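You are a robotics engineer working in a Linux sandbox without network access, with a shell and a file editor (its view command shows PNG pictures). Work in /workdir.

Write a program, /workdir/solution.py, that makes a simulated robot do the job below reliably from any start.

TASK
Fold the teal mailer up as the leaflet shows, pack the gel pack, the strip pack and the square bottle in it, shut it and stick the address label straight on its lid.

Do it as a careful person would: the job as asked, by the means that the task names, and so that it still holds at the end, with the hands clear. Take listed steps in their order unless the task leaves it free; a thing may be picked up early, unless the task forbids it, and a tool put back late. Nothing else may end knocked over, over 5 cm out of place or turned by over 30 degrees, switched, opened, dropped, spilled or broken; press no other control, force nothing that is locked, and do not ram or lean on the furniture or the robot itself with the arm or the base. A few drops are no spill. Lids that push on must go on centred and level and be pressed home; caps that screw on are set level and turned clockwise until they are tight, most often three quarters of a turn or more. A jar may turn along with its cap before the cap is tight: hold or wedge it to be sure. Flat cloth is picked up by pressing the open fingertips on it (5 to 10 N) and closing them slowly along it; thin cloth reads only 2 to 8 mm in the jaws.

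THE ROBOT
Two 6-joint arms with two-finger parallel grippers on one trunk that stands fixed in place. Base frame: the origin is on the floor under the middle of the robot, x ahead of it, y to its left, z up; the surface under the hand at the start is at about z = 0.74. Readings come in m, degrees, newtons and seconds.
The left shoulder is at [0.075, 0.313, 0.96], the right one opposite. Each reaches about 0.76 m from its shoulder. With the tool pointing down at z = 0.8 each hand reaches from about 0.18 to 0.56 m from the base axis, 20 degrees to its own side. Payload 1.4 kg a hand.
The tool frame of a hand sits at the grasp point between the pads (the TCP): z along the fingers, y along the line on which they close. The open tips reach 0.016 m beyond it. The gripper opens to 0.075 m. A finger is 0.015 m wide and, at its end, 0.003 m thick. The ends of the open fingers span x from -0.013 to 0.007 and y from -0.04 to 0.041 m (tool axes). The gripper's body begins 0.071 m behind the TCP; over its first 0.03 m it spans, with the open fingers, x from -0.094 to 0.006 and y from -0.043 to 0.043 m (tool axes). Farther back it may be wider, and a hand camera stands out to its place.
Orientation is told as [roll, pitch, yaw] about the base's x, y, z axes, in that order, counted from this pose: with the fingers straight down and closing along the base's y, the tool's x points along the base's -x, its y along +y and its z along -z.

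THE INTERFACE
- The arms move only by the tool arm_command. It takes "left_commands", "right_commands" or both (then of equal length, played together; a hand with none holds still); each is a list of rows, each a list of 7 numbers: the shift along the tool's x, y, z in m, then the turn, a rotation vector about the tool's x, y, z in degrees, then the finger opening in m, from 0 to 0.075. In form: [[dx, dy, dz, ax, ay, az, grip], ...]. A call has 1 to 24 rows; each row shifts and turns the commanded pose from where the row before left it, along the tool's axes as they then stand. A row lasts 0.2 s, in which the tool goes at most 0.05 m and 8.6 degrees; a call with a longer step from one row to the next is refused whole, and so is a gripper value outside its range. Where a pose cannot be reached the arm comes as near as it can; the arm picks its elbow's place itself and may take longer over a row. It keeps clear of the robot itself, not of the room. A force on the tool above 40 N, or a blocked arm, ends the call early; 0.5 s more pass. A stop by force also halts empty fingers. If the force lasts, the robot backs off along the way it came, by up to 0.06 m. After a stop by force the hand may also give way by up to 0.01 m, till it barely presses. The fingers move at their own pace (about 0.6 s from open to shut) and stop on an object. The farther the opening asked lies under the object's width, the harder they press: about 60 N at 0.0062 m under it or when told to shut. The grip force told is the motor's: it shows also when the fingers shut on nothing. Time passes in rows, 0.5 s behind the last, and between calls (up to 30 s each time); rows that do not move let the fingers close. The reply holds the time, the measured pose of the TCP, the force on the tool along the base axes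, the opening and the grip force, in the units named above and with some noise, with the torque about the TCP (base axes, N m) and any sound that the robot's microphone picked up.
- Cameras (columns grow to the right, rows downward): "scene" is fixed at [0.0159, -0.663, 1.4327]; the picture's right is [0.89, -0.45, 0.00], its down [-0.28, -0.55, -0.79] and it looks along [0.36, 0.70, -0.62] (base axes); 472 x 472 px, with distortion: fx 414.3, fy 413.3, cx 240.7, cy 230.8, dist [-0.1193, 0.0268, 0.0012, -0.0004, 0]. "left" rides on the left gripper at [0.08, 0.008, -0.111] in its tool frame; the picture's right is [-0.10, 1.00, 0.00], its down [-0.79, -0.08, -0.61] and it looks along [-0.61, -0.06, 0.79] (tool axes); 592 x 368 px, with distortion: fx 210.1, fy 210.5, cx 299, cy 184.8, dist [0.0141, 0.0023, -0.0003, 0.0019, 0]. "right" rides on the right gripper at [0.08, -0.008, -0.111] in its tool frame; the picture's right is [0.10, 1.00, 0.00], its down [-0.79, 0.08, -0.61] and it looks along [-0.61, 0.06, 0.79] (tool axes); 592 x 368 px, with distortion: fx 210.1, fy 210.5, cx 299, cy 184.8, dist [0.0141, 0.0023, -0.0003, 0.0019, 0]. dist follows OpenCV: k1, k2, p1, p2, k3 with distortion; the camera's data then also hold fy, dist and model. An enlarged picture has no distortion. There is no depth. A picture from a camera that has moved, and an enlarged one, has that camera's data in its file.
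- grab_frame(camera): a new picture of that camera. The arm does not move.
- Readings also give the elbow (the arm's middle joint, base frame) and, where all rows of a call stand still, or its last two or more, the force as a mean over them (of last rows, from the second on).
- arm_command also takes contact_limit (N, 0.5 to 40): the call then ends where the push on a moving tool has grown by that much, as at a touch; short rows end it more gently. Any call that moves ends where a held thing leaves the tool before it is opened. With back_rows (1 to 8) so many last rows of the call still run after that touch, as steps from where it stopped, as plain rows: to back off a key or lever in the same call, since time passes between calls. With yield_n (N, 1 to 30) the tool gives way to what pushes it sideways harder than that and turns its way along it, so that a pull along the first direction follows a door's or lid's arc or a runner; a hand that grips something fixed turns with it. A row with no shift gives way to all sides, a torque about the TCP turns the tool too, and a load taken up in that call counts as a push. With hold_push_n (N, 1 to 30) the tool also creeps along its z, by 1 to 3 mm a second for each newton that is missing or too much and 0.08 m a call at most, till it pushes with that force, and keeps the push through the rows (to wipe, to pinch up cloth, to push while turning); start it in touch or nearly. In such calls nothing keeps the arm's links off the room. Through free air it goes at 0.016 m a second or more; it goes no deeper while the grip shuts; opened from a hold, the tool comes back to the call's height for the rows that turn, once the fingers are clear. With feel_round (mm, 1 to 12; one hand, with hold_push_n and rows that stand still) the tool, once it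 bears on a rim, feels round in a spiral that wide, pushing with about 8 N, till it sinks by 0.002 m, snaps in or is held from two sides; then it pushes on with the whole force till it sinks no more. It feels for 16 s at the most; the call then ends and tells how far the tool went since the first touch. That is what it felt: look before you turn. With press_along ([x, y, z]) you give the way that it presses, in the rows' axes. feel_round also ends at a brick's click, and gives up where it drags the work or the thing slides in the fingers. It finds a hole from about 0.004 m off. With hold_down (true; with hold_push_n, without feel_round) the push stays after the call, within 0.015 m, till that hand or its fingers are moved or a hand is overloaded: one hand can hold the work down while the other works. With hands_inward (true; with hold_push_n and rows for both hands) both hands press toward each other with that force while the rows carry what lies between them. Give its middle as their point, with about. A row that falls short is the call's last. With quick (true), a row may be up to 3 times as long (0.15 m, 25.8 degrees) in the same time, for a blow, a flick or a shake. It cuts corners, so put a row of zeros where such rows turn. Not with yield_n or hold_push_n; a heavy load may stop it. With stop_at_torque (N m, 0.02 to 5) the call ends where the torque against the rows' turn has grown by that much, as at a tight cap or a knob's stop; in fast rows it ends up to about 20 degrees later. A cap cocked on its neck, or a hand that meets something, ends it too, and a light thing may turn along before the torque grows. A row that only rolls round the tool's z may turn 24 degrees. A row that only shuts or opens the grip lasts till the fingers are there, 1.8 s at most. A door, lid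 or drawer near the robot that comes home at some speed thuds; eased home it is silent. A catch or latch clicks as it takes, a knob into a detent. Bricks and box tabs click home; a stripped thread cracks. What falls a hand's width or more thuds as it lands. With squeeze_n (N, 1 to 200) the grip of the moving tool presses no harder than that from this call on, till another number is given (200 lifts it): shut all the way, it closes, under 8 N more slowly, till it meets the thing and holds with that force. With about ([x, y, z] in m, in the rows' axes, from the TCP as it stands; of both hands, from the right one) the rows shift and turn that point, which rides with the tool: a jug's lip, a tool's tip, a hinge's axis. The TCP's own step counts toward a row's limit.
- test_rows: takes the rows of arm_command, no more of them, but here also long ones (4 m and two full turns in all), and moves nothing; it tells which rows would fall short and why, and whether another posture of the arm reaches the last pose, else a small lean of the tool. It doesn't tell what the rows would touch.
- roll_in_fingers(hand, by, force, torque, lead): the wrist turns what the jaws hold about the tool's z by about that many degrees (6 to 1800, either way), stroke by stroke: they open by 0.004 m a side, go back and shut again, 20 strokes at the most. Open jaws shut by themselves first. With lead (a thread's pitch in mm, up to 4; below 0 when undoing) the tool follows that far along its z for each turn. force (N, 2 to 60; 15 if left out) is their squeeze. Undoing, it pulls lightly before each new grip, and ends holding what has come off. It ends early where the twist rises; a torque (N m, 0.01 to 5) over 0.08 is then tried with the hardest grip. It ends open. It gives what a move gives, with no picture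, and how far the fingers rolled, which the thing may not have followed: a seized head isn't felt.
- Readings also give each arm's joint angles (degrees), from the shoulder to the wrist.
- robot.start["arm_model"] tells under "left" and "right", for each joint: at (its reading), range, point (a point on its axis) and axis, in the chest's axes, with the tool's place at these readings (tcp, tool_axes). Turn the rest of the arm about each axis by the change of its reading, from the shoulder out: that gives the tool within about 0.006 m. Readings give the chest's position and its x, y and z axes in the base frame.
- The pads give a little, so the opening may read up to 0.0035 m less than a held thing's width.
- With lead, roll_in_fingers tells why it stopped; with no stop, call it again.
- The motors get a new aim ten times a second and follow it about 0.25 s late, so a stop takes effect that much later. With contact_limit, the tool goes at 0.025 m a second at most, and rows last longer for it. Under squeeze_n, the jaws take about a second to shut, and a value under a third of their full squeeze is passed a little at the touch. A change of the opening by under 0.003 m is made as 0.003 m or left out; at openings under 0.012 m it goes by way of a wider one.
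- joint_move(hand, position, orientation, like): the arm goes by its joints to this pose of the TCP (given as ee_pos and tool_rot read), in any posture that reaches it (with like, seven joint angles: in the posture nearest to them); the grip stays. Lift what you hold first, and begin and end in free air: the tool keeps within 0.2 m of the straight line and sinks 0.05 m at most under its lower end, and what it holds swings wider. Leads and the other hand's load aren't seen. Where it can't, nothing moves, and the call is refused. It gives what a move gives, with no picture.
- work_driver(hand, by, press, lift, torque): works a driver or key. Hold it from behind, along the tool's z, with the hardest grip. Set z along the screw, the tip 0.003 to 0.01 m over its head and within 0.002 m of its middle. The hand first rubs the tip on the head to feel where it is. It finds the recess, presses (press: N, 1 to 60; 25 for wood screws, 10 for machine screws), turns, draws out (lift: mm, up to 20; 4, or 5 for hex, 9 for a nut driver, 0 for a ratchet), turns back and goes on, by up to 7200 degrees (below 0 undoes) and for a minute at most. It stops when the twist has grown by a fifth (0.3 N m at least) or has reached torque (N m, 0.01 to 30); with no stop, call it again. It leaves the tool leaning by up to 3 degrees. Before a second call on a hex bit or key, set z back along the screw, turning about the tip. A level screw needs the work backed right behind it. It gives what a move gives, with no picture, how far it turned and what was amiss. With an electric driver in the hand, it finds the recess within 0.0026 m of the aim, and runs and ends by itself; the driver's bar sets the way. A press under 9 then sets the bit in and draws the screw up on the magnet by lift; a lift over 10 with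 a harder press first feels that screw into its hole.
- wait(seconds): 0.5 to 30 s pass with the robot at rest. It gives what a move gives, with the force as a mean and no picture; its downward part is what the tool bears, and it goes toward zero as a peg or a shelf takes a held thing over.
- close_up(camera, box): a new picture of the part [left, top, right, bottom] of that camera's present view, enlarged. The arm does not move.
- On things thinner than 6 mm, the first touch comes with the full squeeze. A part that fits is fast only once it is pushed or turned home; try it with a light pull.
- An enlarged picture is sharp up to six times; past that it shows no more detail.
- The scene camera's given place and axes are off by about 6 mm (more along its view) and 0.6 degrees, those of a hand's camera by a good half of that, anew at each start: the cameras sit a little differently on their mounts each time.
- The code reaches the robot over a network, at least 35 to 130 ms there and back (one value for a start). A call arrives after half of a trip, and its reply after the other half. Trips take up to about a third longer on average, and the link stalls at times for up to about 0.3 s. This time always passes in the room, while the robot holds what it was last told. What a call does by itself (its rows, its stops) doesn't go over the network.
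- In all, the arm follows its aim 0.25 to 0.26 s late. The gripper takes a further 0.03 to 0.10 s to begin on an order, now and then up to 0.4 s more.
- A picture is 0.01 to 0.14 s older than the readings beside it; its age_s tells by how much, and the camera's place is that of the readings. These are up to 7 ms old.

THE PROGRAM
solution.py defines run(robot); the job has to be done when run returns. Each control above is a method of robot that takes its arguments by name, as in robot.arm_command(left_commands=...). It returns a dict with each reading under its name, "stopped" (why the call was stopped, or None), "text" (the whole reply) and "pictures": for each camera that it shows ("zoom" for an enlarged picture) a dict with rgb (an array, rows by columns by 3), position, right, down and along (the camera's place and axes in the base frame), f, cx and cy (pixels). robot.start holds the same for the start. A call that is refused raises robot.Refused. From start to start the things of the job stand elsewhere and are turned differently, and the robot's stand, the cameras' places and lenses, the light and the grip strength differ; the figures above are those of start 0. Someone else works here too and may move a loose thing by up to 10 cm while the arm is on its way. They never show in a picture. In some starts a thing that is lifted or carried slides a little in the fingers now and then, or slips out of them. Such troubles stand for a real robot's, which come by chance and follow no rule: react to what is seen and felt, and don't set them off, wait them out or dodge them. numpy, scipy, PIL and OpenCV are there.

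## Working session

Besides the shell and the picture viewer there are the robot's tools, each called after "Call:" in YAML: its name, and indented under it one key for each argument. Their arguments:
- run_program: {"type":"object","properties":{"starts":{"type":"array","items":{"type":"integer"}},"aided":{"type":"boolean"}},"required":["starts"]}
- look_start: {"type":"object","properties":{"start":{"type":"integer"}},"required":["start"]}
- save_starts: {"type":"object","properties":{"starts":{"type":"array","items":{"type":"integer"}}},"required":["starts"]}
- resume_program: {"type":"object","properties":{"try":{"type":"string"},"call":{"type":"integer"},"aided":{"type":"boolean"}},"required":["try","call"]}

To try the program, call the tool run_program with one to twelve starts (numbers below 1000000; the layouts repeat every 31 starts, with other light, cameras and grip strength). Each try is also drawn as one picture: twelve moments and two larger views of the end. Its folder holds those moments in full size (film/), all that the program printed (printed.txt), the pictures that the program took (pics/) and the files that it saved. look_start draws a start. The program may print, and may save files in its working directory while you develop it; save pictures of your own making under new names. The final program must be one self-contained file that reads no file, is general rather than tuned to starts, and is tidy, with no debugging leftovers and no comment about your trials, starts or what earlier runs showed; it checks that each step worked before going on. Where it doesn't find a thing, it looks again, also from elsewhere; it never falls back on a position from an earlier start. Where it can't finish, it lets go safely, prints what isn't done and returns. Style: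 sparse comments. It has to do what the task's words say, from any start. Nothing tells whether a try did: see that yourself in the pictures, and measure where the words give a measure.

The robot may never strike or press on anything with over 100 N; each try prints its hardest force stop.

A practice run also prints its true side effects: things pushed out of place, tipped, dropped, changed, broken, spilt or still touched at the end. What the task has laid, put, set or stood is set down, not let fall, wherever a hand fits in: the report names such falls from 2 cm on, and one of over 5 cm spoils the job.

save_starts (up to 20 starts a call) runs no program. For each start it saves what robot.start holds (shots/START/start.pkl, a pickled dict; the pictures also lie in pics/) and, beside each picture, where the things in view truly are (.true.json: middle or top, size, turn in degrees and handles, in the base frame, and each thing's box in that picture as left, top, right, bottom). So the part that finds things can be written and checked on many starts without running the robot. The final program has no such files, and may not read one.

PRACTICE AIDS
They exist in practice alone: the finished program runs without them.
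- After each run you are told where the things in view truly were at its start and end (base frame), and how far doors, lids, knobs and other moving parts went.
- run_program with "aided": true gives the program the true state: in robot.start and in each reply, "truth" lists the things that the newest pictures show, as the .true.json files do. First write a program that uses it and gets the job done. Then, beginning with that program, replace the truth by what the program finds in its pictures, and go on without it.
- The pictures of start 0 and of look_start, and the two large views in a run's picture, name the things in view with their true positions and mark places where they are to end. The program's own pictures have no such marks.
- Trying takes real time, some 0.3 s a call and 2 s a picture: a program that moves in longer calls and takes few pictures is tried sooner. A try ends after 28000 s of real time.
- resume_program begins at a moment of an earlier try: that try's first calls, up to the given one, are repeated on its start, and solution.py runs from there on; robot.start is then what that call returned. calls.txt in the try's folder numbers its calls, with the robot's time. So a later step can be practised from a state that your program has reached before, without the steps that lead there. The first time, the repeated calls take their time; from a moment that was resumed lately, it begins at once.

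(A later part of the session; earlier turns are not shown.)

```bash
cd /workdir && cat src/f_fold.py
```

```text
# ---------------------------------------------------------------- folding

def family(name):
    """A panel and all that hangs on it."""
    return [name] + [n for child in CREASES if PANELS[child][0] == name for n in family(child)]


def side_parts(s):
    return family(('outer', s)) + [('front ear', s), ('back ear', s)]


class Pinch:
    """Where the fingertips hold a panel: this far along its crease and from it, slanting toward the crease's end."""

    def __init__(self, name, flip, along, radius, slant):
        _, at, out, _ = PANELS[name]
        side = abs(np.cross(out, Z))
        z = -out * cos(slant) - side * sin(slant)
        self.name, self.flip, self.along, self.radius, self.slant = name, flip, along, radius, slant
        double = name[0] == 'outer'
        self.local = pose(at + side * along + out * radius + double * 3.3 * Z, np.c_[np.cross(flip * Z, z), flip * Z, z])
        self.touch = side_parts(name[1]) if double else family(name)

    def aim(self, place, folds, grip=0, press=0, back=0):
        T = backed(place @ frames(folds)[self.name] @ self.local, back)
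        return Aim(T, grip, -Z * press, {**folds, 'place': place}, () if grip else self.touch)

    def seen(self, sight, T):
        """The pinch that a hand at T really has."""
        parent, at, out, _ = PANELS[self.name]
        side = abs(np.cross(out, Z))
        T = inv(sight.place @ frames(sight.folds)[parent]) @ T
        p = T[:3, 3] - at
        return Pinch(self.name, self.flip, p @ side, np.hypot(p @ out, p[2]), -np.degrees(np.arcsin(T[:3, 2] @ side)))


def tipped(place, angle):
    """The mailer tipped up about its front crease."""
    return place @ about(vec(0, -54, 0), X * angle)


class Folder(Mover):
    EAR_STANCES = {-1: (28, 0, 160, 0, 150), 1: (38, 0, 180, 0, 145)}
    # The inner fingertip's x and z, the hand's roll and opening, and the folds of the outer wall and the rest.
    ROLL = np.array([(234, 12, 38, 0, 0, 0), (194, 11, 42, 0, 11, 12), (188, 30, 42, 0, 20, 16), (164, 50, 36, 0, 35, 25),
                     (130, 70, 32, 42, 58, 25), (98, 81, 29, 68, 88, 20), (73, 78, 26, 66, 90, 60),
                     (52, 68, 20, 62, 90, 85), (54, 48, 12, 55, 90, 110), (62, 30, 4, 44, 90, 135),
                     (70, 19, 0, 35, 90, 150), (87, 38, 0, 16, 90, 178)], float)
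    ROLL_AGAIN = np.vstack([ROLL[:4], [(130, 84, 38, 75, 50, 115), (95, 84, 38, 75, 60, 115), (66, 82, 38, 62, 80, 115),
                                       (57, 76, 34, 53, 90, 115), (57, 50, 16, 46, 90, 120)], ROLL[9:]])
    grip, misfit = None, np.eye(4)

    def arm_at(self, s):
        return self.right if s > 0 else self.left

    def covering(self, shots):
        """The place, roughly, at which the mailer best covers the teal in the pictures."""
        place, folds = self.sight.place, self.sight.folds
        offset = climb(lambda d: sum(shot.overlap(place @ flat(*d * (6, 6, 3), 0), folds) for shot in shots), 3, (4, 2, 1))
        return place @ flat(*offset * (6, 6, 3), 0)

    def look(self, *arms, moved=0):
        """Fits the mailer to new pictures; searches for it where it doesn't lie as expected."""
        sight, best = self.sight, (-1,)
        if moved:
            sight.expect_place(sight.place, moved)
        before = sight.x.copy(), sight.P.copy()
        for _ in range(3):
            shots = [sight.zoom('scene', np.vstack(list(self.card({}).values())), 8 + moved / 2)]
            shots += [sight.shoot(arm.name) for arm in arms]
            share = sight.fit(shots, [r for r in (30, 24, 18) if r < 2 * moved] + [14, 10, 6, 4, 3])
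            best = max(best, (share, sight.x.copy(), sight.P.copy()), key=lambda fit: fit[0])
            place = self.covering(shots)
            change = inv(sight.place) @ place
            log('look', share, change[:2, 3], err(self))
            if np.linalg.norm([*change[:2, 3], 2 * bearing(change[:, 0])]) < (17.9 if share > 0.4 else 5):
                break
            sight.keep(*before)
            sight.expect_place(place, 12)
            moved = max(moved, 12)
        sight.keep(*best[1:])
        return best[0]

    def let_go(self, arm, width=36, back=45):
        self.go(arm, Aim(arm.goal, arm.grip), Aim(arm.goal, width), rest=2)
        self.go(arm, in_reach(arm, backed(arm.goal, back)))

    def follow(self, arm, aim_at, stops, effort, most):
        """Goes through the stops against a crease, each time with as much more effort as the last step lacked.

        The aims' pushes are those for each newton of effort along the way.
        """
        for stop in stops:
            aim = aim_at(stop)
            ahead = unit((aim.T - aim_at(stop - 1).T)[:3, 3])
            aim.push *= effort
            self.go(arm, aim, speed=90)
            lag = (arm.goal - arm.at)[:3, 3] @ ahead
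            effort = float(np.clip(effort + 0.9 * arm.stiffness(ahead) * lag, 0.5, most))
            if stop == stops[-1]: log('follow', stop, lag, effort, state(self, arm))
        return effort

    def steer(self, arm, aim_at, stops, effort, most, sure=True):
        """Goes through the stops against a crease, with as much push as it takes to get to each.

        The aims' pushes give the way in which the effort is expected.
        """
        aside = np.zeros(3)
        for stop in stops:
            for attempt in range(7):
                aim = aim_at(stop)
                ahead = unit(aim.push)
                aim.push = ahead * effort + aside
                self.go(arm, aim, speed=70)
                lag = (aim_at(stop).T - arm.at)[:3, 3]
                more, behind = 0.8 * arm.push_for(lag), lag @ ahead
                effort = float(np.clip(effort + more @ ahead + 0.3 * attempt * (behind > 3), 0, most))
                aside += more - ahead * (more @ ahead)
                aside *= min(1, most / 2 / (np.linalg.norm(aside) + 1e-9))
                if behind < 3.5 and np.linalg.norm(lag - behind * ahead) < 4:
                    break
            log('steer', stop, attempt, self.sight.place[:3, :3].T @ lag, effort, self.sight.place[:3, :3].T @ aside)
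            if behind > 7 and sure:
                raise Failure('a crease does not give')
            aside /= 2
        return effort

    def pry_pose(self, flip, x, pitch, roll, shift=0, rise=0):
        """Open fingers, one tip at the front wall's edge and one on the floor; a roll below 0 lifts the second."""
        R = turn(X * -roll) @ turn(Y * pitch) @ turn(Z * 90 * (1 - flip)) @ DOWN
        across = turn(X * -roll) @ Y * 37.5
        edge = vec(x, shift - 111.3, rise)
        return self.sight.place @ pose(edge + (across if roll < -2.3 else vec(0, 75, 3) - across), R)

    def pry_front(self, clear=245):
        """Catches the front wall's edge with one fingertip and levers it up about the other, which holds the floor down."""
        def prying(side, flip, half, x, pitch, roll):
            return [{self.arm_at(side): Aim(self.pry_pose(flip, half * x, pitch, *where), 75, -Z * press, touch=family('front'))}
                    for where, press in (((-8, -10, 35), 0), ((0,), 20), ((roll,), 20))]

        side, flip, half, x, pitch, most = self.plan(prying, (45, 0, 28), (22, 22, 8), SIGNS[3])
        arm = self.arm_at(side)

        def at(*where):
            return self.pry_pose(flip, half * x, pitch, *where)

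        def pressing(roll, grip, drive=6, press=25, share=1.0):
            T = about(apply(level, Y * flip * 37.5), self.way(-X) * (roll + 2.3)) @ level
            return Aim(T, grip, self.way((0, drive, -press)), twist=np.cross(T[:3, 1] * flip * 39, -Z * press * share))

        self.travel(arm, Aim(at(-8, -10, 35), 75), rest=1)
        self.look(arm, moved=6)
        self.go(arm, at(-8, -10, 10), Aim(at(-8, -10), 75, -Z * 2), Aim(at(-8, 7), 75, self.way((0, 1, -2))), speed=30, rest=1)
        cramped = clear - apply(self.sight.place, Y * -111)[0]
        if cramped > 15:
            self.go(arm, Aim(at(-8, cramped + 10), 75, self.way((0, 1, -2))), at(-8, cramped, 40), speed=40)
            self.sight.expect_place(self.sight.place @ pose(Y * (cramped + 8)), 1)
            return self.look(arm, moved=16)
        shift = (arm.at - at(-8))[:3, 3] @ self.way(Y)
        self.go(arm, Aim(at(-2.3, shift), 75, self.way((0, 1.5, -16))), speed=30, rest=2)
        level, reached = arm.at, 0
        self.go(arm, pressing(-2.3, 75, share=0.9), rest=1)
        self.go(arm, pressing(-2.3, 0, share=0.9), rest=3, squeeze_n=11)
        for roll, press in ((3, 25), (8, 24), (14, 22), (20, 22), (most, 22)):
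            if self.go(arm, pressing(roll, 0, press=press), spin=20, again=0)['stopped'] or arm.width < 50:
                break
            reached = roll
        log('pry', reached, arm.width)
        self.go(arm, Aim(pressing(reached, 0).T, 75, -Z * 12), rest=3, squeeze_n=200)
        self.go(arm, pressing(reached, 0).T, at(0, -5, 45))
        front = self.sight.folds['front']
        self.sight.expect('front', max(front, 0.5 * (front + 1.2 * reached - 8)), 5)
        self.sight.expect_place(self.sight.place @ pose(Y * max(0, shift)), 1)
        self.look(arm, moved=8)

    def front_aims(self, flip, along, slant):
        """Steep open fingers come down before the raised front wall, move on till its edge touches them, and shut."""
        place, front = self.sight.place, self.sight.folds['front']
        steep = max(front, min(front + 35, 65))
        depth = min(27, (57.3 * sin(front) - 5 * cos(steep) - 6 * abs(sin(slant))) / sin(steep))
        pinch = Pinch('front', flip, along, 57.3 - depth, slant)
        shut = shifted(pinch.aim(place, {'front': steep}).T,
                       57.3 * self.way((0, cos(steep) - cos(front), sin(front) - sin(steep))))
        wide = shifted(shut, 17 * self.way((0, sin(steep), cos(steep))))
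        before = shifted(wide, self.way(-Y) * 12)
        return pinch, steep, [Aim(T, grip, touch=family('front')) for T, grip in (
            (backed(before, 45), 38), (before, 38), (shifted(wide, self.way(Y) * 3), 38), (shut, 0))]

    def take_front(self, arm, *stance):
        pinch, steep, aims = self.front_aims(*stance)
        self.travel(arm, aims[0])
        self.go(arm, *aims[1:], speed=50, rest=3)
        self.go(arm, pinch.aim(self.sight.place, {'front': steep}, press=6), speed=50, rest=2)
        log('front taken', steep, pinch.radius, arm.width)
        if not 1 < arm.width < 4.5:
            self.let_go(arm)
            return None
        return pinch, steep

    def carrying(self, pinch, there, angles, press, count):
        """Aims that slide the mailer to a place while the front wall's fold goes from one angle to another."""
        return [pinch.aim(blend(self.sight.place, there, t), {'front': np.interp(t, (0, 1), angles)}, press=press)
                for t in np.linspace(0, 1, count)]

    def cranking(self, flip, along, slant, *there):
        pinch = Pinch('front', flip, along, 33, slant)
        aims = [pinch.aim(flat(*there), {'front': front}, press=press) for front, press in ((60, 0), (100, 8), (156, 16))]
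        aims[-1].T = shifted(aims[-1].T, Z * 12)
        return [{self.left: aim} for aim in aims]

    def bring_front(self, goal):
        """Takes the front wall with either hand, bends it up and slides the mailer toward this place."""
        def bringing(side, flip, half, along, slant, *there):
            pinch, steep, aims = self.front_aims(flip, half * along, slant)
            aims = aims[:3:2] + self.carrying(pinch, flat(*there), (steep, 90), 7, 4) + [pinch.aim(flat(*there), {'front': 62})]
            return [{self.arm_at(side): aim} for aim in aims]

        side, flip, half, along, slant, *there = self.plan(bringing, (42, 0, *goal), (20, 25, 60, 120, 70), SIGNS[3], 4)
        arm, there = self.arm_at(side), flat(*there)
        taken = self.take_front(arm, flip, half * along, slant)
        if taken:
            pinch, steep = taken
            self.go(arm, *self.carrying(pinch, there, (steep, 90), 7, 9), speed=100, rest=1)
            self.go(arm, *[pinch.aim(there, {'front': a}, press=4) for a in (75, 62)])
            self.let_go(arm)
            self.sight.expect_place(there, 6)
            self.sight.expect('front', 50, 8)
        self.park(arm)
        self.look(self.left, self.right, moved=14)

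    def crank_front(self):
        """Folds the front wall so far over that it springs back to upright."""
        arm = self.left

        def cranking(flip, along, slant, *there):
            return [{arm: aim} for aim in self.front_aims(flip, along, slant)[2][:3:2]] + self.cranking(flip, along, slant, *there)

        start = self.sight.place
        flip, along, slant, *there = self.plan(cranking, (-38, -8, *start[:2, 3], bearing(start[:, 0])), (18, 15, 50, 60, 25),
                                               SIGNS[1], 4)
        taken, there = self.take_front(arm, flip, along, slant), flat(*there)
        if taken:
            pinch, steep = taken
            self.go(arm, *self.carrying(pinch, there, (steep, 70), 3, 4), rest=1)
            self.sight.expect_place(there, 6)
            self.go(arm, *[pinch.aim(there, {'front': a}, press=8 + max(0, a - 110) / 5) for a in np.linspace(80, 156, 9)], rest=1)
            snap(self, 'over', arm=arm)
            self.robot.wait(seconds=30)
            self.go(arm, *[pinch.aim(there, {'front': a}, press=(a - 80) / 6) for a in range(145, 84, -10)])
            self.let_go(arm)
            self.sight.expect('front', 85, 8)
            for s in (1, -1):
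                self.sight.expect(('front ear', s), -28, 8)
        self.park(arm)
        self.look(self.left, self.right, moved=8)

    def fold_front(self):
        goal = self.plan(self.cranking, (-38, -8, max(self.edge + 80, 400), -40, -45), (18, 15, 80, 100, 35), SIGNS[1])[3:]
        for attempt in itertools.count():
            place, front = self.sight.place, self.sight.folds['front']
            if front > 75:
                return
            if attempt > 14:
                raise Failure('the front wall does not stay up')
            try:
                if front < max(12, 20 - attempt):
                    self.pry_front()
                elif front < 38 or np.linalg.norm(place[:2, 3] - goal[:2]) > 50 or abs(wrap(bearing(place[:, 0]) - goal[2])) > 20:
                    self.bring_front(goal)
                else:
                    self.crank_front()
            except NoRoom:
                self.pry_front(min(300, apply(place, Y * -111)[0] + 20))

    def lift_to_lid(self):
        """One hand lifts the mailer by its front wall, so that the other can take the lid; then it is set down tipped."""
        left, right, start, front = self.left, self.right, self.sight.place, self.sight.folds['front']

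        def stages(flip, along, slant, lid_slant, *there):
            wall, lid, place = Pinch('front', flip, along, 30, slant), Pinch('lid', -1, -76, 28, lid_slant), flat(*there)
            raised = tipped(shifted(place, Z * 35), 22)
            return wall, lid, [
< truncated lines 283-335 >
...elf.travel(right, Aim(backed(pin.T, 60), 0))
        lying = self.grip.aim(place @ pose(Y * (8 if back < 45 else 0)), {'back': back, 'lid': 0})
        self.body.move({right: [Aim(shifted(pin.T, Z * 20), 0), Aim(pin.T, 0, -Z * 4), pin], left: [left.goal, lying]}, speed=80)
        effort = self.follow(left, folding, (max(back, 58),), 2, 9)
        self.sight.expect('back', max(back, 58) - 10, 8)
        self.sight.expect('lid', 10, 7)
        self.look(right, moved=12)
        place, self.grip = self.sight.place, self.grip.seen(self.sight, left.at)
        log('pinch', self.grip.along, self.grip.radius, self.grip.slant)
        effort = self.follow(left, folding, (76, 88, 95), effort, 9)
        self.follow(left, lambda angle: folding(angle, True), (95,), effort, 6)
        snap(self, 'held', ('scene',), arm=left)
        self.sight.expect('back', 92, 5)
        self.go(right, Aim(right.goal, 0), backed(right.goal, 70))
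        self.park(right)
        most = max(angle for angle in range(110, 142, 2) if angle == 110 or left.room(folding(angle).T) > 2)
        self.follow(left, lambda angle: folding(angle, True), [*np.linspace(107, most, 4), most], effort, 7)
        snap(self, 'over', ('scene',), arm=left)
        self.robot.wait(seconds=20)
        self.go(left, *[self.grip.aim(place, {'back': angle}, press=8) for angle in range(most - 10, 94, -10)],
                self.grip.aim(place, {'back': 90}, press=8), rest=1)
        self.sight.expect('back', 85, 7)
        self.sight.expect('lid', 4, 7)
        self.look(right, moved=12)
        self.grip = self.grip.seen(self.sight, left.at)
        log('pinch', self.grip.along, self.grip.radius, self.grip.slant)

    def fold_back(self):
        for _ in range(3):
            self.lift_to_lid()
            if self.grip:
                break
            self.park(self.left)
            self.park(self.right)
            self.look(self.left, self.right, moved=14)
        else:
            raise Failure('the lid cannot be taken')
        for back in (40, 80, 80):
            self.crank_back(back)
            if self.sight.folds['back'] > 80 and self.sight.folds['lid'] < 11:
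                return
        if self.sight.folds['back'] < 70:
            raise Failure('the back wall does not stay up')

    def holding(self, place, press=12, lift=0, back=90):
        """The hand that holds the lid or a finished side wall presses the mailer on the table."""
        folds = {'back': back, 'lid': 0} if self.grip.name == 'lid' else {self.grip.name: 90}
        aim = self.grip.aim(shifted(place @ self.misfit, Z * lift), folds)
        aim.push, aim.holds_on = -press * place[:3, :3] @ (0, cos(back), sin(back)), True
        return aim

    def ear_aim(self, place, s, t, angle, lean, yaw, toward, last_yaw, last_toward):
        wall, share = 'back' if t > 0 else 'front', np.clip(angle / 160, 0, 1)
        spoke, ahead = (vec(cos(a), -t * sin(a), 0) for a in (angle, angle + 90))
        leaning = about(vec(0, t * 54, HALF), X * t * (self.sight.folds[wall] - 90))
        p = vec(95, t * 54, 22) + (36 + max(0, -angle) / 4) * spoke - 7 * ahead
        p[1] = apply(leaning, p)[1]
        T = place @ sided(s, hand(p, yaw + share * (last_yaw - yaw), lean, toward + share * (last_toward - toward)))
        name = wall + ' ear', s
        return Aim(T, 0, place[:3, :3] @ (ahead * (s, 1, 1)), {name: max(-28, angle)}, (name, wall) if angle > -40 else ())

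    def ear_scenes(self, place, s, t, *stance):
        aims = [self.ear_aim(place, s, t, angle, *stance) for angle in (-52, 30, 100, 155)]
        return [{self.arm_at(s): aim} for aim in [Aim(backed(aims[0].T, 45), 0, folds=aims[0].folds)] + aims]

    def fold_ear(self, s, t):
        arm, place = self.arm_at(s), self.sight.place

        def sweeping(*stance):
            return self.ear_scenes(place, s, t, *stance)

        stance = self.plan(sweeping, self.EAR_STANCES[t], (14, 40, 40, 40, 40))
        scenes = sweeping(*stance)
        self.travel(arm, scenes[0][arm], Aim(scenes[1][arm].T, 0))
        effort = 1
        self.follow(arm, lambda angle: self.ear_aim(place, s, t, angle, *stance), (-10, 25, 60, 95, 125, 150, 150), effort, 5)
        self.robot.wait(seconds=5)
        back = [self.ear_aim(place, s, t, angle, *stance).T for angle in (125, 95, 65)]
        self.go(arm, *back, backed(back[-1], 50))
        self.sight.expect(('back ear' if t > 0 else 'front ear', s), 85, 10)
        keep_shots(self, 'ear', [self.sight.shoot(arm.name)]); log('ear', s, t, ang(('back ear' if t > 0 else 'front ear', s)))

    def right_front(self, s):
        """Pushes the front wall upright, so that its ear lies low enough for the side wall to close over it."""
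        arm, place = self.arm_at(s), self.sight.place

        def pushing(x, yaw, lean, toward):
            return [{arm: Aim(place @ sided(s, hand((x, y, z), yaw, lean, toward)), 0, self.way((0, push, 0)), touch=touch)}
                    for y, z, push, touch in ((-80, 85, 0, ()), (-80, 38, 0, ()), (-57, 38, 2, ('front', ('front ear', s))))]

        above, before, pushed = (scene[arm] for scene in self.plan_scenes(pushing, (70, 0, 15, 130), (20, 40, 15, 50)))
        self.travel(arm, above, before)
        self.go(arm, pushed, speed=60, rest=3)
        self.go(arm, before, above)
        self.sight.expect('front', 90, 4)

    def side_aim(self, place, s, stage, y, pitch, table=ROLL):
        x, z, roll, grip, outer, rest = (np.interp(stage, 10 * np.arange(len(table)), column) for column in table.T)
        R = turn(Y * roll) @ turn(X * pitch * min(1, stage / 40)) @ turn(Z * 90) @ DOWN
        T = place @ sided(s, pose(vec(x, y, z) + turn(Y * roll) @ X * grip / 2, R))
        push = vec(-s, 0, 0) if stage < 65 else vec(-s / 2, 0, -1) if stage < 75 else -Z
        return Aim(T, grip, place[:3, :3] @ push, {('outer', s): outer, ('top', s): rest / 2, ('inner', s): rest / 2},
                   side_parts(s))

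    def side_scenes(self, place, s, *stance):
        return [{self.arm_at(s): self.side_aim(place, s, stage, *stance)} for stage in (0, 40, 70, 110)]

    def raise_strip(self, s, stance):
        """One hand lifts the mailer and sets its side strip down on the other's fingers, which raise it."""
        arm, holder, by_lid = self.arm_at(s), self.arm_at(-s), self.grip.name == 'lid'

        def aim_at(stage):
            return self.side_aim(self.sight.place, s, stage, *stance)

        for lift in (55, 70, 85):
            place = self.sight.place
            self.travel(arm, Aim(shifted(aim_at(0).T, Z * 30), 0), aim_at(0).T)
            self.go(holder, self.holding(place @ about(X * -98 * s, Y * -6 * s * by_lid), 0, lift + 15 * by_lid), rest=1)
            self.go(arm, aim_at(10).T, speed=80)
            snap(self, 'lifted', (arm.name,), arm=arm)
            self.go(holder, self.holding(place, 0), self.holding(place))
            for name, angle in aim_at(10).folds.items():
                self.sight.expect(name, angle, 4)
            self.steady(holder)
            snap(self, 'under', (arm.name,), arm=arm)
            effort = self.follow(arm, aim_at, (20, 30, 40), 1.5, 8)
            shot = self.sight.shoot(arm.name)
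            lying, raised = (shot.overlap(self.sight.place, {**self.sight.folds, **aim_at(stage).folds}) for stage in (0, 40))
            log('strip', lying, raised, ang(('outer', s)))
            if raised > lying:
                return effort
            self.go(arm, aim_at(30).T, Aim(shifted(aim_at(0).T, Z * 40), 0))
            for name in aim_at(0).folds:
                self.sight.expect(name, 0, 2)
            self.steady(holder)
        raise Failure('a side strip does not come up')

    def roll_side(self, s):
        arm, place, table = self.arm_at(s), self.sight.place, self.ROLL

        def rolling(*stance):
            return self.side_scenes(place, s, *stance)

        def aim_at(stage):
            return self.side_aim(self.sight.place, s, stage, *stance, table)

        stance = self.plan(rolling, (0, 30), (12, 15))
        effort = self.raise_strip(s, stance)
        for _ in range(3):
            effort = self.steer(arm, aim_at, (50, 60, 70), effort, 10, sure=False)
            if arm.lag < 9:
                self.follow(arm, aim_at, (80, 90, 100), min(effort, 4), 4)
            snap(self, 'rolled', (arm.name,), arm=arm)
            if arm.lag < 12 and self.latch_side(arm, s, stance[1]):
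                return
            table, effort = self.ROLL_AGAIN, 2
            self.go(arm, Aim(arm.at, 50), Aim(shifted(arm.at, Z * (TABLE + 95 - arm.at[2, 3])), 50), squeeze_n=200)
            self.go(arm, Aim(shifted(aim_at(40).T, Z * 45), 75), Aim(aim_at(40).T, 75))
            for name in aim_at(40).folds:
                self.sight.expect(name, 50, 12)
            self.steady(self.arm_at(-s))
        raise Failure('a side wall does not click home')

    def straddling(self, s, pitch, grip, roll=0, press=0, z=13):
        """The fingers astride a side wall; rolled about its top, the inner tip pushes the inner wall outward."""
        upright = pose((99.8 - min(grip, 24) / 2, 0, z), turn(X * pitch) @ turn(Z * 90) @ DOWN)
        T = self.sight.place @ sided(s, about(vec(99.8, 0, 59.5), Y * -roll) @ upright)
        return Aim(T, grip, -Z * press, {('outer', s): 90, ('top', s): 82, ('inner', s): 98}, side_parts(s))

    def latch_side(self, arm, s, pitch):
        """Eases the inner wall's tabs over the floor, so slowly that they drop into their slots, and presses them home."""
        clicks = self.body.clicks
        self.go(arm, self.straddling(s, pitch, 35, z=15))
        self.go(arm, *[self.straddling(s, pitch, grip, press=-3) for grip in (31, 27, 23, 19, 14)], rest=2)
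        tab(self, arm, s, 'narrow')
        for roll, press in ((13, 3), (15, 5), (17, 3), (15, 8)):
            self.go(arm, self.straddling(s, pitch, 14, 7), spin=8)
            self.go(arm, self.straddling(s, pitch, 14, roll, press), spin=2.2, rest=2)
            tab(self, arm, s, f'roll{roll}')
            self.go(arm, self.straddling(s, pitch, 14, roll / 2, 7), self.straddling(s, pitch, 14), spin=4)
            tab(self, arm, s, 'back')
            if self.body.clicks > clicks:
                break
        self.go(arm, Aim(arm.at, 36), rest=1)
        x = abs(apply(inv(self.sight.place), arm.at[:3, 3])[0]) - 2
        top = self.sight.place @ sided(s, pose((x, 0, 62), turn(X * pitch) @ turn(Z * 90) @ DOWN))
        self.go(arm, Aim(shifted(top, Z * 20), 36), Aim(shifted(top, Z * 20), 0), rest=3)
        self.go(arm, shifted(top, Z * 5), top, speed=25)
        for push in (5, 10, 15):
            if arm.at[2, 3] > TABLE + 50:
                self.go(arm, Aim(top, 0, -Z * push), rest=2)
        self.go(arm, top, shifted(top, Z * 20))
        tab(self, arm, s, 'pressed')
        return self.body.clicks > clicks

    def take_side(self, s):
        arm, place = self.arm_at(s), self.sight.place

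        def taking(along, slant):
            pinch = Pinch(('outer', s), 1, along, 32, slant)
            return [{arm: pinch.aim(place, {('outer', s): 90}, 36, back=back)} for back in (45, 0)]

        along, slant = self.plan(taking, (-5, -25), (15, 20))
        self.travel(arm, *[scene[arm] for scene in taking(along, slant)])
        self.grip, self.misfit = Pinch(('outer', s), 1, along, 32, slant), np.eye(4)
        self.go(arm, self.holding(place, 0), self.holding(place, 0), rest=2)
        self.go(arm, self.holding(place))
        snap(self, 'taken', (arm.name,), arm=arm)

    def carry(self, holder, place, back=90, rounds=1):
        start = self.sight.place
        change = inv(start) @ place
        if np.linalg.norm(change[:2, 3]) > 8 or abs(bearing(change[:, 0])) > 3:
            self.go(holder, *[self.holding(blend(start, place, t), 0, 6) for t in np.linspace(0, 1, 6)], rest=1)
            self.go(holder, self.holding(place, 2), self.holding(place))
            self.sight.expect_place(place, 8)
        self.steady(holder, back, rounds)

    def steady(self, holder, back=90, rounds=5):
        """Looks how the held mailer stands, and takes the kink out of back wall and lid."""
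        by_lid, kink = self.grip.name == 'lid', 5
        for left in range(rounds, 0, -1):
            held = self.sight.place @ self.misfit
            self.go(holder, self.holding(self.sight.place, back=back), rest=1)
            self.sight.expect('back', back - np.clip(kink / 2, -3, 10) * by_lid, 7 if by_lid else 2)
            self.sight.expect('lid', 4, 7)
            self.look(self.other(holder), moved=7)
            self.misfit = inv(self.sight.place) @ held
            if not by_lid:
                return
            # The lid is not always in view; the hand that holds it tells its place too.
            felt = (inv(self.sight.place) @ holder.at - self.grip.aim(np.eye(4), {'back': back, 'lid': 0}).T)[1, 3]
            kink = 0.7 * felt + 0.3 * 58 * (cos(self.sight.folds['back']) - cos(back))
            log('kink', felt, kink, ang('back'))
            self.sight.expect('back', back - kink, 3)
            if -4 < kink < 2.5 or left == 1:
                return
            self.misfit = self.misfit @ pose(-Y * np.clip(kink, -10, 15))

    def fold_side(self, s):
        arm, holder = self.arm_at(s), self.arm_at(-s)
        leaning = 80 if self.grip.name == 'lid' else 90

        def tucking(*there):
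            return [{**scene, holder: self.holding(flat(*there), back=leaning)} for t in (-1, 1)
                    for scene in self.ear_scenes(flat(*there), s, t, *self.EAR_STANCES[t])[1::3]]

        def rolling(pitch, *there):
            return [{**scene, holder: self.holding(flat(*there))} for scene in self.side_scenes(flat(*there), s, 0, pitch)[::3]]

        there = self.plan(tucking, (max(self.edge + 85, 360), -10 * s, -90 + 15 * s), (50, 140, 25))
        self.carry(holder, flat(*there), leaning, 3)
        self.fold_ear(s, -1)
        self.steady(holder, leaning, 3)
        self.fold_ear(s, 1)
        self.steady(holder, rounds=2)
        self.right_front(s)
        save(self, f'ears{s}')
        there = self.plan(rolling, (30, *there), (15, 60, 160, 25))[1:]
        if np.linalg.norm(there[:2] - self.sight.place[:2, 3]) > 25:
            self.park(arm)
        self.carry(holder, flat(*there), rounds=3)
        self.roll_side(s)
        for name in side_parts(s):
            self.sight.expect(name, 90, 1)
        self.sight.expect('front', 88, 2)

    def fold_sides(self):
        self.fold_side(1)
        self.take_side(1)
        self.let_go(self.left, 40, 85)
        self.park(self.left)
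        save(self, 'right')
        self.fold_side(-1)
        self.sight.expect('front', 90, 1)
        self.park(self.left)

    def set_tray(self, place):
        """The right hand, which holds a side wall, sets the mailer in a place and leaves it."""
        self.carry(self.right, place)
        self.let_go(self.right, 30, 50)
        self.park(self.right)
        self.look(self.left, self.right, moved=6)
```

```bash
cd /workdir && cat src/g_lid.py
```

```text
# ---------------------------------------------------------------- the lid

class Comb:
    """A hand that comes over a crease: one fingertip folds the panel toward the other, which stays behind the lid."""

    def __init__(self, name, flip, along, slant):
        self.name, self.flip, self.along, self.slant = name, flip, along, slant

    def aim(self, frame, angle, radius, tilt, width, back=0, **folds):
        _, at, out, _ = PANELS[self.name]
        side = abs(np.cross(out, Z))
        inward, closing = Z * cos(angle) - out * sin(angle), Z * cos(tilt) + out * sin(tilt)
        z = (Z * sin(tilt) - out * cos(tilt)) * cos(self.slant) - side * sin(self.slant)
        tip = at + side * self.along + radius * (out * cos(angle) + Z * sin(angle)) - HALF * inward
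        tip = tip - closing * (width / 2 + 3 * (inward @ closing > 0))
        T = frame @ pose(tip, np.c_[np.cross(self.flip * closing, z), self.flip * closing, z])
        return Aim(backed(T, back), width, frame[:3, :3] @ inward, {**folds, self.name: max(0, angle)},
                   family('lid') if angle > -10 else ())


class Closer(Folder):
    # The fold, the fingertip's distance from the crease, the hand's tilt and its opening.
    WING = np.array([(-25, 35, 15, 14), (5, 33, 15, 14), (45, 31, 12, 30), (90, 30, 5, 50), (125, 30, 0, 44),
                     (155, 31, 0, 27), (176, 31, 0, 7)], float)
    FLAP = np.array([(-22, 45, 15, 24), (5, 44, 15, 24), (45, 42, 15, 44), (85, 38, 25, 58), (113, 35, 35, 50)], float)
    AJAR, CORNER = 18, 38

    def lid_frame(self, angle):
        return self.sight.place @ frames({'back': self.sight.folds['back'], 'lid': angle})['lid']

    def hold_lid(self, arm, frame, inset, widths):
        """Checks the pinch on the lid and presses the mailer down with it; from now on the hand tells where the lid is."""
        if not widths[0] < arm.width < widths[1]:
            raise Failure('the fingers have missed the lid')
        frame = frame @ pose(Z * (apply(inv(frame), arm.at[:3, 3])[2] - HALF - inset))
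        self.anchor = arm.name, inv(arm.at) @ frame
        self.go(arm, Aim(arm.at, 0, -Z * 12), rest=1)

    def held_lid(self):
        """Renews the mailer's place and the lid's fold from the hand that holds the lid."""
        name, offset = self.anchor
        T = getattr(self, name).at
        normal, (x, _, z) = (T @ offset)[:3, 2], inv(offset)[:3, 3]
        angle, yaw = np.degrees(np.arcsin(-normal[2])), bearing(normal) + 90
        on_lid = T[:3, 3] - normal * (z - HALF)
        across = 54 - (on_lid[2] - TABLE - 58 - HALF) * np.tan(np.radians(angle))
        self.sight.expect_place(flat(*(on_lid - turn(Z * yaw) @ (x, across, 0))[:2], yaw), 4)
        self.sight.expect('back', 90, 1)
        self.sight.expect('lid', angle, 3)
        return self.lid_frame(angle)

    def comb_aim(self, comb, table, stage, frame, **more):
        return comb.aim(frame, *(np.interp(stage, 10 * np.arange(len(table)), column) for column in table.T), **more)

    def take_lid(self, arm):
        s, place = arm.side, self.sight.place

        def taking(flip, along, slant):
            pinch = Pinch('lid', flip, -s * along, 86, -s * slant)
            return [{arm: pinch.aim(place, {'back': self.sight.folds['back'], 'lid': 0}, 40, back=back)} for back in (75, 0)]

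        before, there = (scene[arm] for scene in self.plan_scenes(taking, (55, 35), (20, 25), SIGNS[1]))
        self.travel(arm, before, there)
        self.go(arm, Aim(there.T, 0), rest=3)
        self.hold_lid(arm, self.lid_frame(0), 0, (1, 4.5))

    def fold_wing(self, s):
        """Folds a wing flat on the lid and keeps both pinched."""
        arm, upright = self.arm_at(s), self.held_lid()

        def combing(*stance):
            comb = Comb(('wing', s), *stance)
            aims = [self.comb_aim(comb, self.WING, stage, upright, back=back) for stage, back in ((0, 40), (0, 0), (30, 0), (60, 0))]
            if s < 0:
                aims.append(self.comb_aim(comb, self.WING, 60, self.lid_frame(self.AJAR), lid=self.AJAR, flap=116))
                aims[-1].touch = ['lid', comb.name]
            return [{arm: aim} for aim in aims]

        def aim_at(stage):
            return self.comb_aim(comb, self.WING, stage, self.held_lid())

        stance = self.plan(combing, (162, 35), (12, 20), SIGNS[1])
        comb = Comb(('wing', s), *stance)
        self.travel(arm, combing(*stance)[0][arm], aim_at(0).T)
        effort = 3
        for stages in ((12, 16), (20, 25, 30), (40, 50)):
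            effort = self.steer(arm, aim_at, stages, effort, 7)
            snap(self, f'wing{stages[-1]}', (arm.name,), arm=arm)
        self.go(arm, Aim(arm.goal, 0), Aim(aim_at(60).T, 0), rest=3)
        snap(self, 'squeezed', (arm.name,), arm=arm)
        self.sight.expect(('wing', s), 172, 3)
        self.hold_lid(arm, self.held_lid(), 2, (3.5, 11))
        self.held_lid()
        log(err(self))

    def leave_wing(self, s):
        arm = self.arm_at(s)
        self.go(arm, Aim(arm.at, 0), Aim(arm.at, 24), rest=2)
        ahead = self.way((0, -1, 0))
        self.go(arm, Aim(shifted(backed(arm.goal, 15), ahead * 12), 50), Aim(shifted(backed(arm.goal, 50), ahead * 20), 70),
                Aim(shifted(backed(arm.goal, 95), ahead * 20), 70), speed=80)
        self.sight.expect(('wing', s), 101, 5)
        snap(self, 'wing', (arm.name,), arm=arm)

    def corner_aim(self, comb, lid):
        """The corner of lid and flap, held between the fingertips and pushed toward the table."""
        aim = comb.aim(self.lid_frame(lid), *self.FLAP[-1, :3], self.CORNER, lid=lid)
        slope = np.clip(lid - 30, 0, 20)
        aim.push = self.way((0, sin(slope), -cos(slope)))
        return aim

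    def fold_flap(self):
        arm, holder = self.right, self.left
        grasp = inv(self.held_lid()) @ holder.at
        self.go(holder, *[Aim(self.lid_frame(a) @ grasp, 0, -Z * 12) for a in (self.AJAR / 2, self.AJAR)], speed=60, rest=1)
        ajar = self.held_lid()
        snap(self, 'ajar', ('right',), arm=self.left)

        def aim_at(stage):
            return self.comb_aim(comb, self.FLAP, stage, self.held_lid())

        def combing(*stance):
            comb = Comb('flap', *stance)
            aims = [self.comb_aim(comb, self.FLAP, k, ajar, back=back) for k, back in ((0, 20), (0, 0), (40, 0))]
            return [{arm: aim} for aim in aims] + [{arm: self.corner_aim(comb, 68), holder: Aim(self.rest_pose(holder), 0)}]

        stance = self.plan(combing, (20, 15), (25, 25), SIGNS[1])
        comb = Comb('flap', *stance)
        self.travel(arm, combing(*stance)[0][arm], aim_at(0).T)
        effort = 6
        for stages in ((12, 16), (20, 25), (30, 35), (40,)):
            effort = self.steer(arm, aim_at, stages, effort, 11)
            snap(self, f'flap{stages[-1]}', (arm.name,), arm=arm)
            log(err(self))
        self.sight.expect('flap', 112, 4)
        corner = self.corner_aim(comb, self.sight.folds['lid'])
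        self.go(arm, Aim(corner.T, corner.grip, arm.push), speed=20, rest=2)
        self.go(arm, Aim(corner.T, corner.grip, corner.push * 6))
        snap(self, 'corner', (arm.name,), arm=arm)
        return comb

    def shut(self, comb):
        arm = self.right
        effort = 5
        for lid in (25, 31, 38, 45, 51, 56, 60, 64, 69):
            aim, inward = self.corner_aim(comb, lid), self.way((0, sin(lid), -cos(lid)))
            # The fingers follow the corner, should it slide out between them.
            self.go(arm, Aim(shifted(aim.T, inward * 3), self.CORNER - 6, aim.push * effort), speed=90, squeeze_n=10)
            effort = np.clip(effort + 0.25 * (aim.T - arm.at)[:3, 3] @ self.way((0, -cos(lid), -sin(lid))), 3, 7.5 - lid / 25)
            snap(self, f'lid{lid}', ('left',), arm=arm); log('effort', effort)
        save(self, 'tucked')
        start = self.corner_aim(comb, 69)
        for lid, lean, width, push in ((69, 17, 58, 4), (72, 34, 75, 4), (81, 34, 75, 5), (90, 34, 75, 6), (90, 34, 75, 10)):
            R = turn(self.way(-X) * lean) @ start.T[:3, :3]
            tip = apply(self.lid_frame(lid), (comb.along, 183, -1))
            self.go(arm, Aim(pose(tip + R[:, 1] * comb.flip * width / 2, R), width, -Z * push), speed=50, rest=1,
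                    squeeze_n=200)
            snap(self, f'down{lid}', ('left',), arm=arm)
        self.robot.wait(seconds=10)
        self.go(arm, shifted(arm.goal, Z * 60), rest=3)
        for name in family('lid'):
            self.sight.expect(name, 90, 1)
        snap(self, 'free', ('scene', 'left'), arm=arm)

    def close(self):
        self.look(self.left, self.right, moved=6)
        self.take_side(1)
        self.set_tray(flat(max(self.edge + 50, 390), 0, -90))
        save(self, 'square')
        self.take_lid(self.left)
        self.fold_wing(1)
        self.let_go(self.left, 40, 75)
        self.fold_wing(-1)
        self.leave_wing(1)
        save(self, 'wings')
        comb = self.fold_flap()
        self.leave_wing(-1)
        self.shut(comb)
        self.park(self.right)
        self.park(self.left)
```

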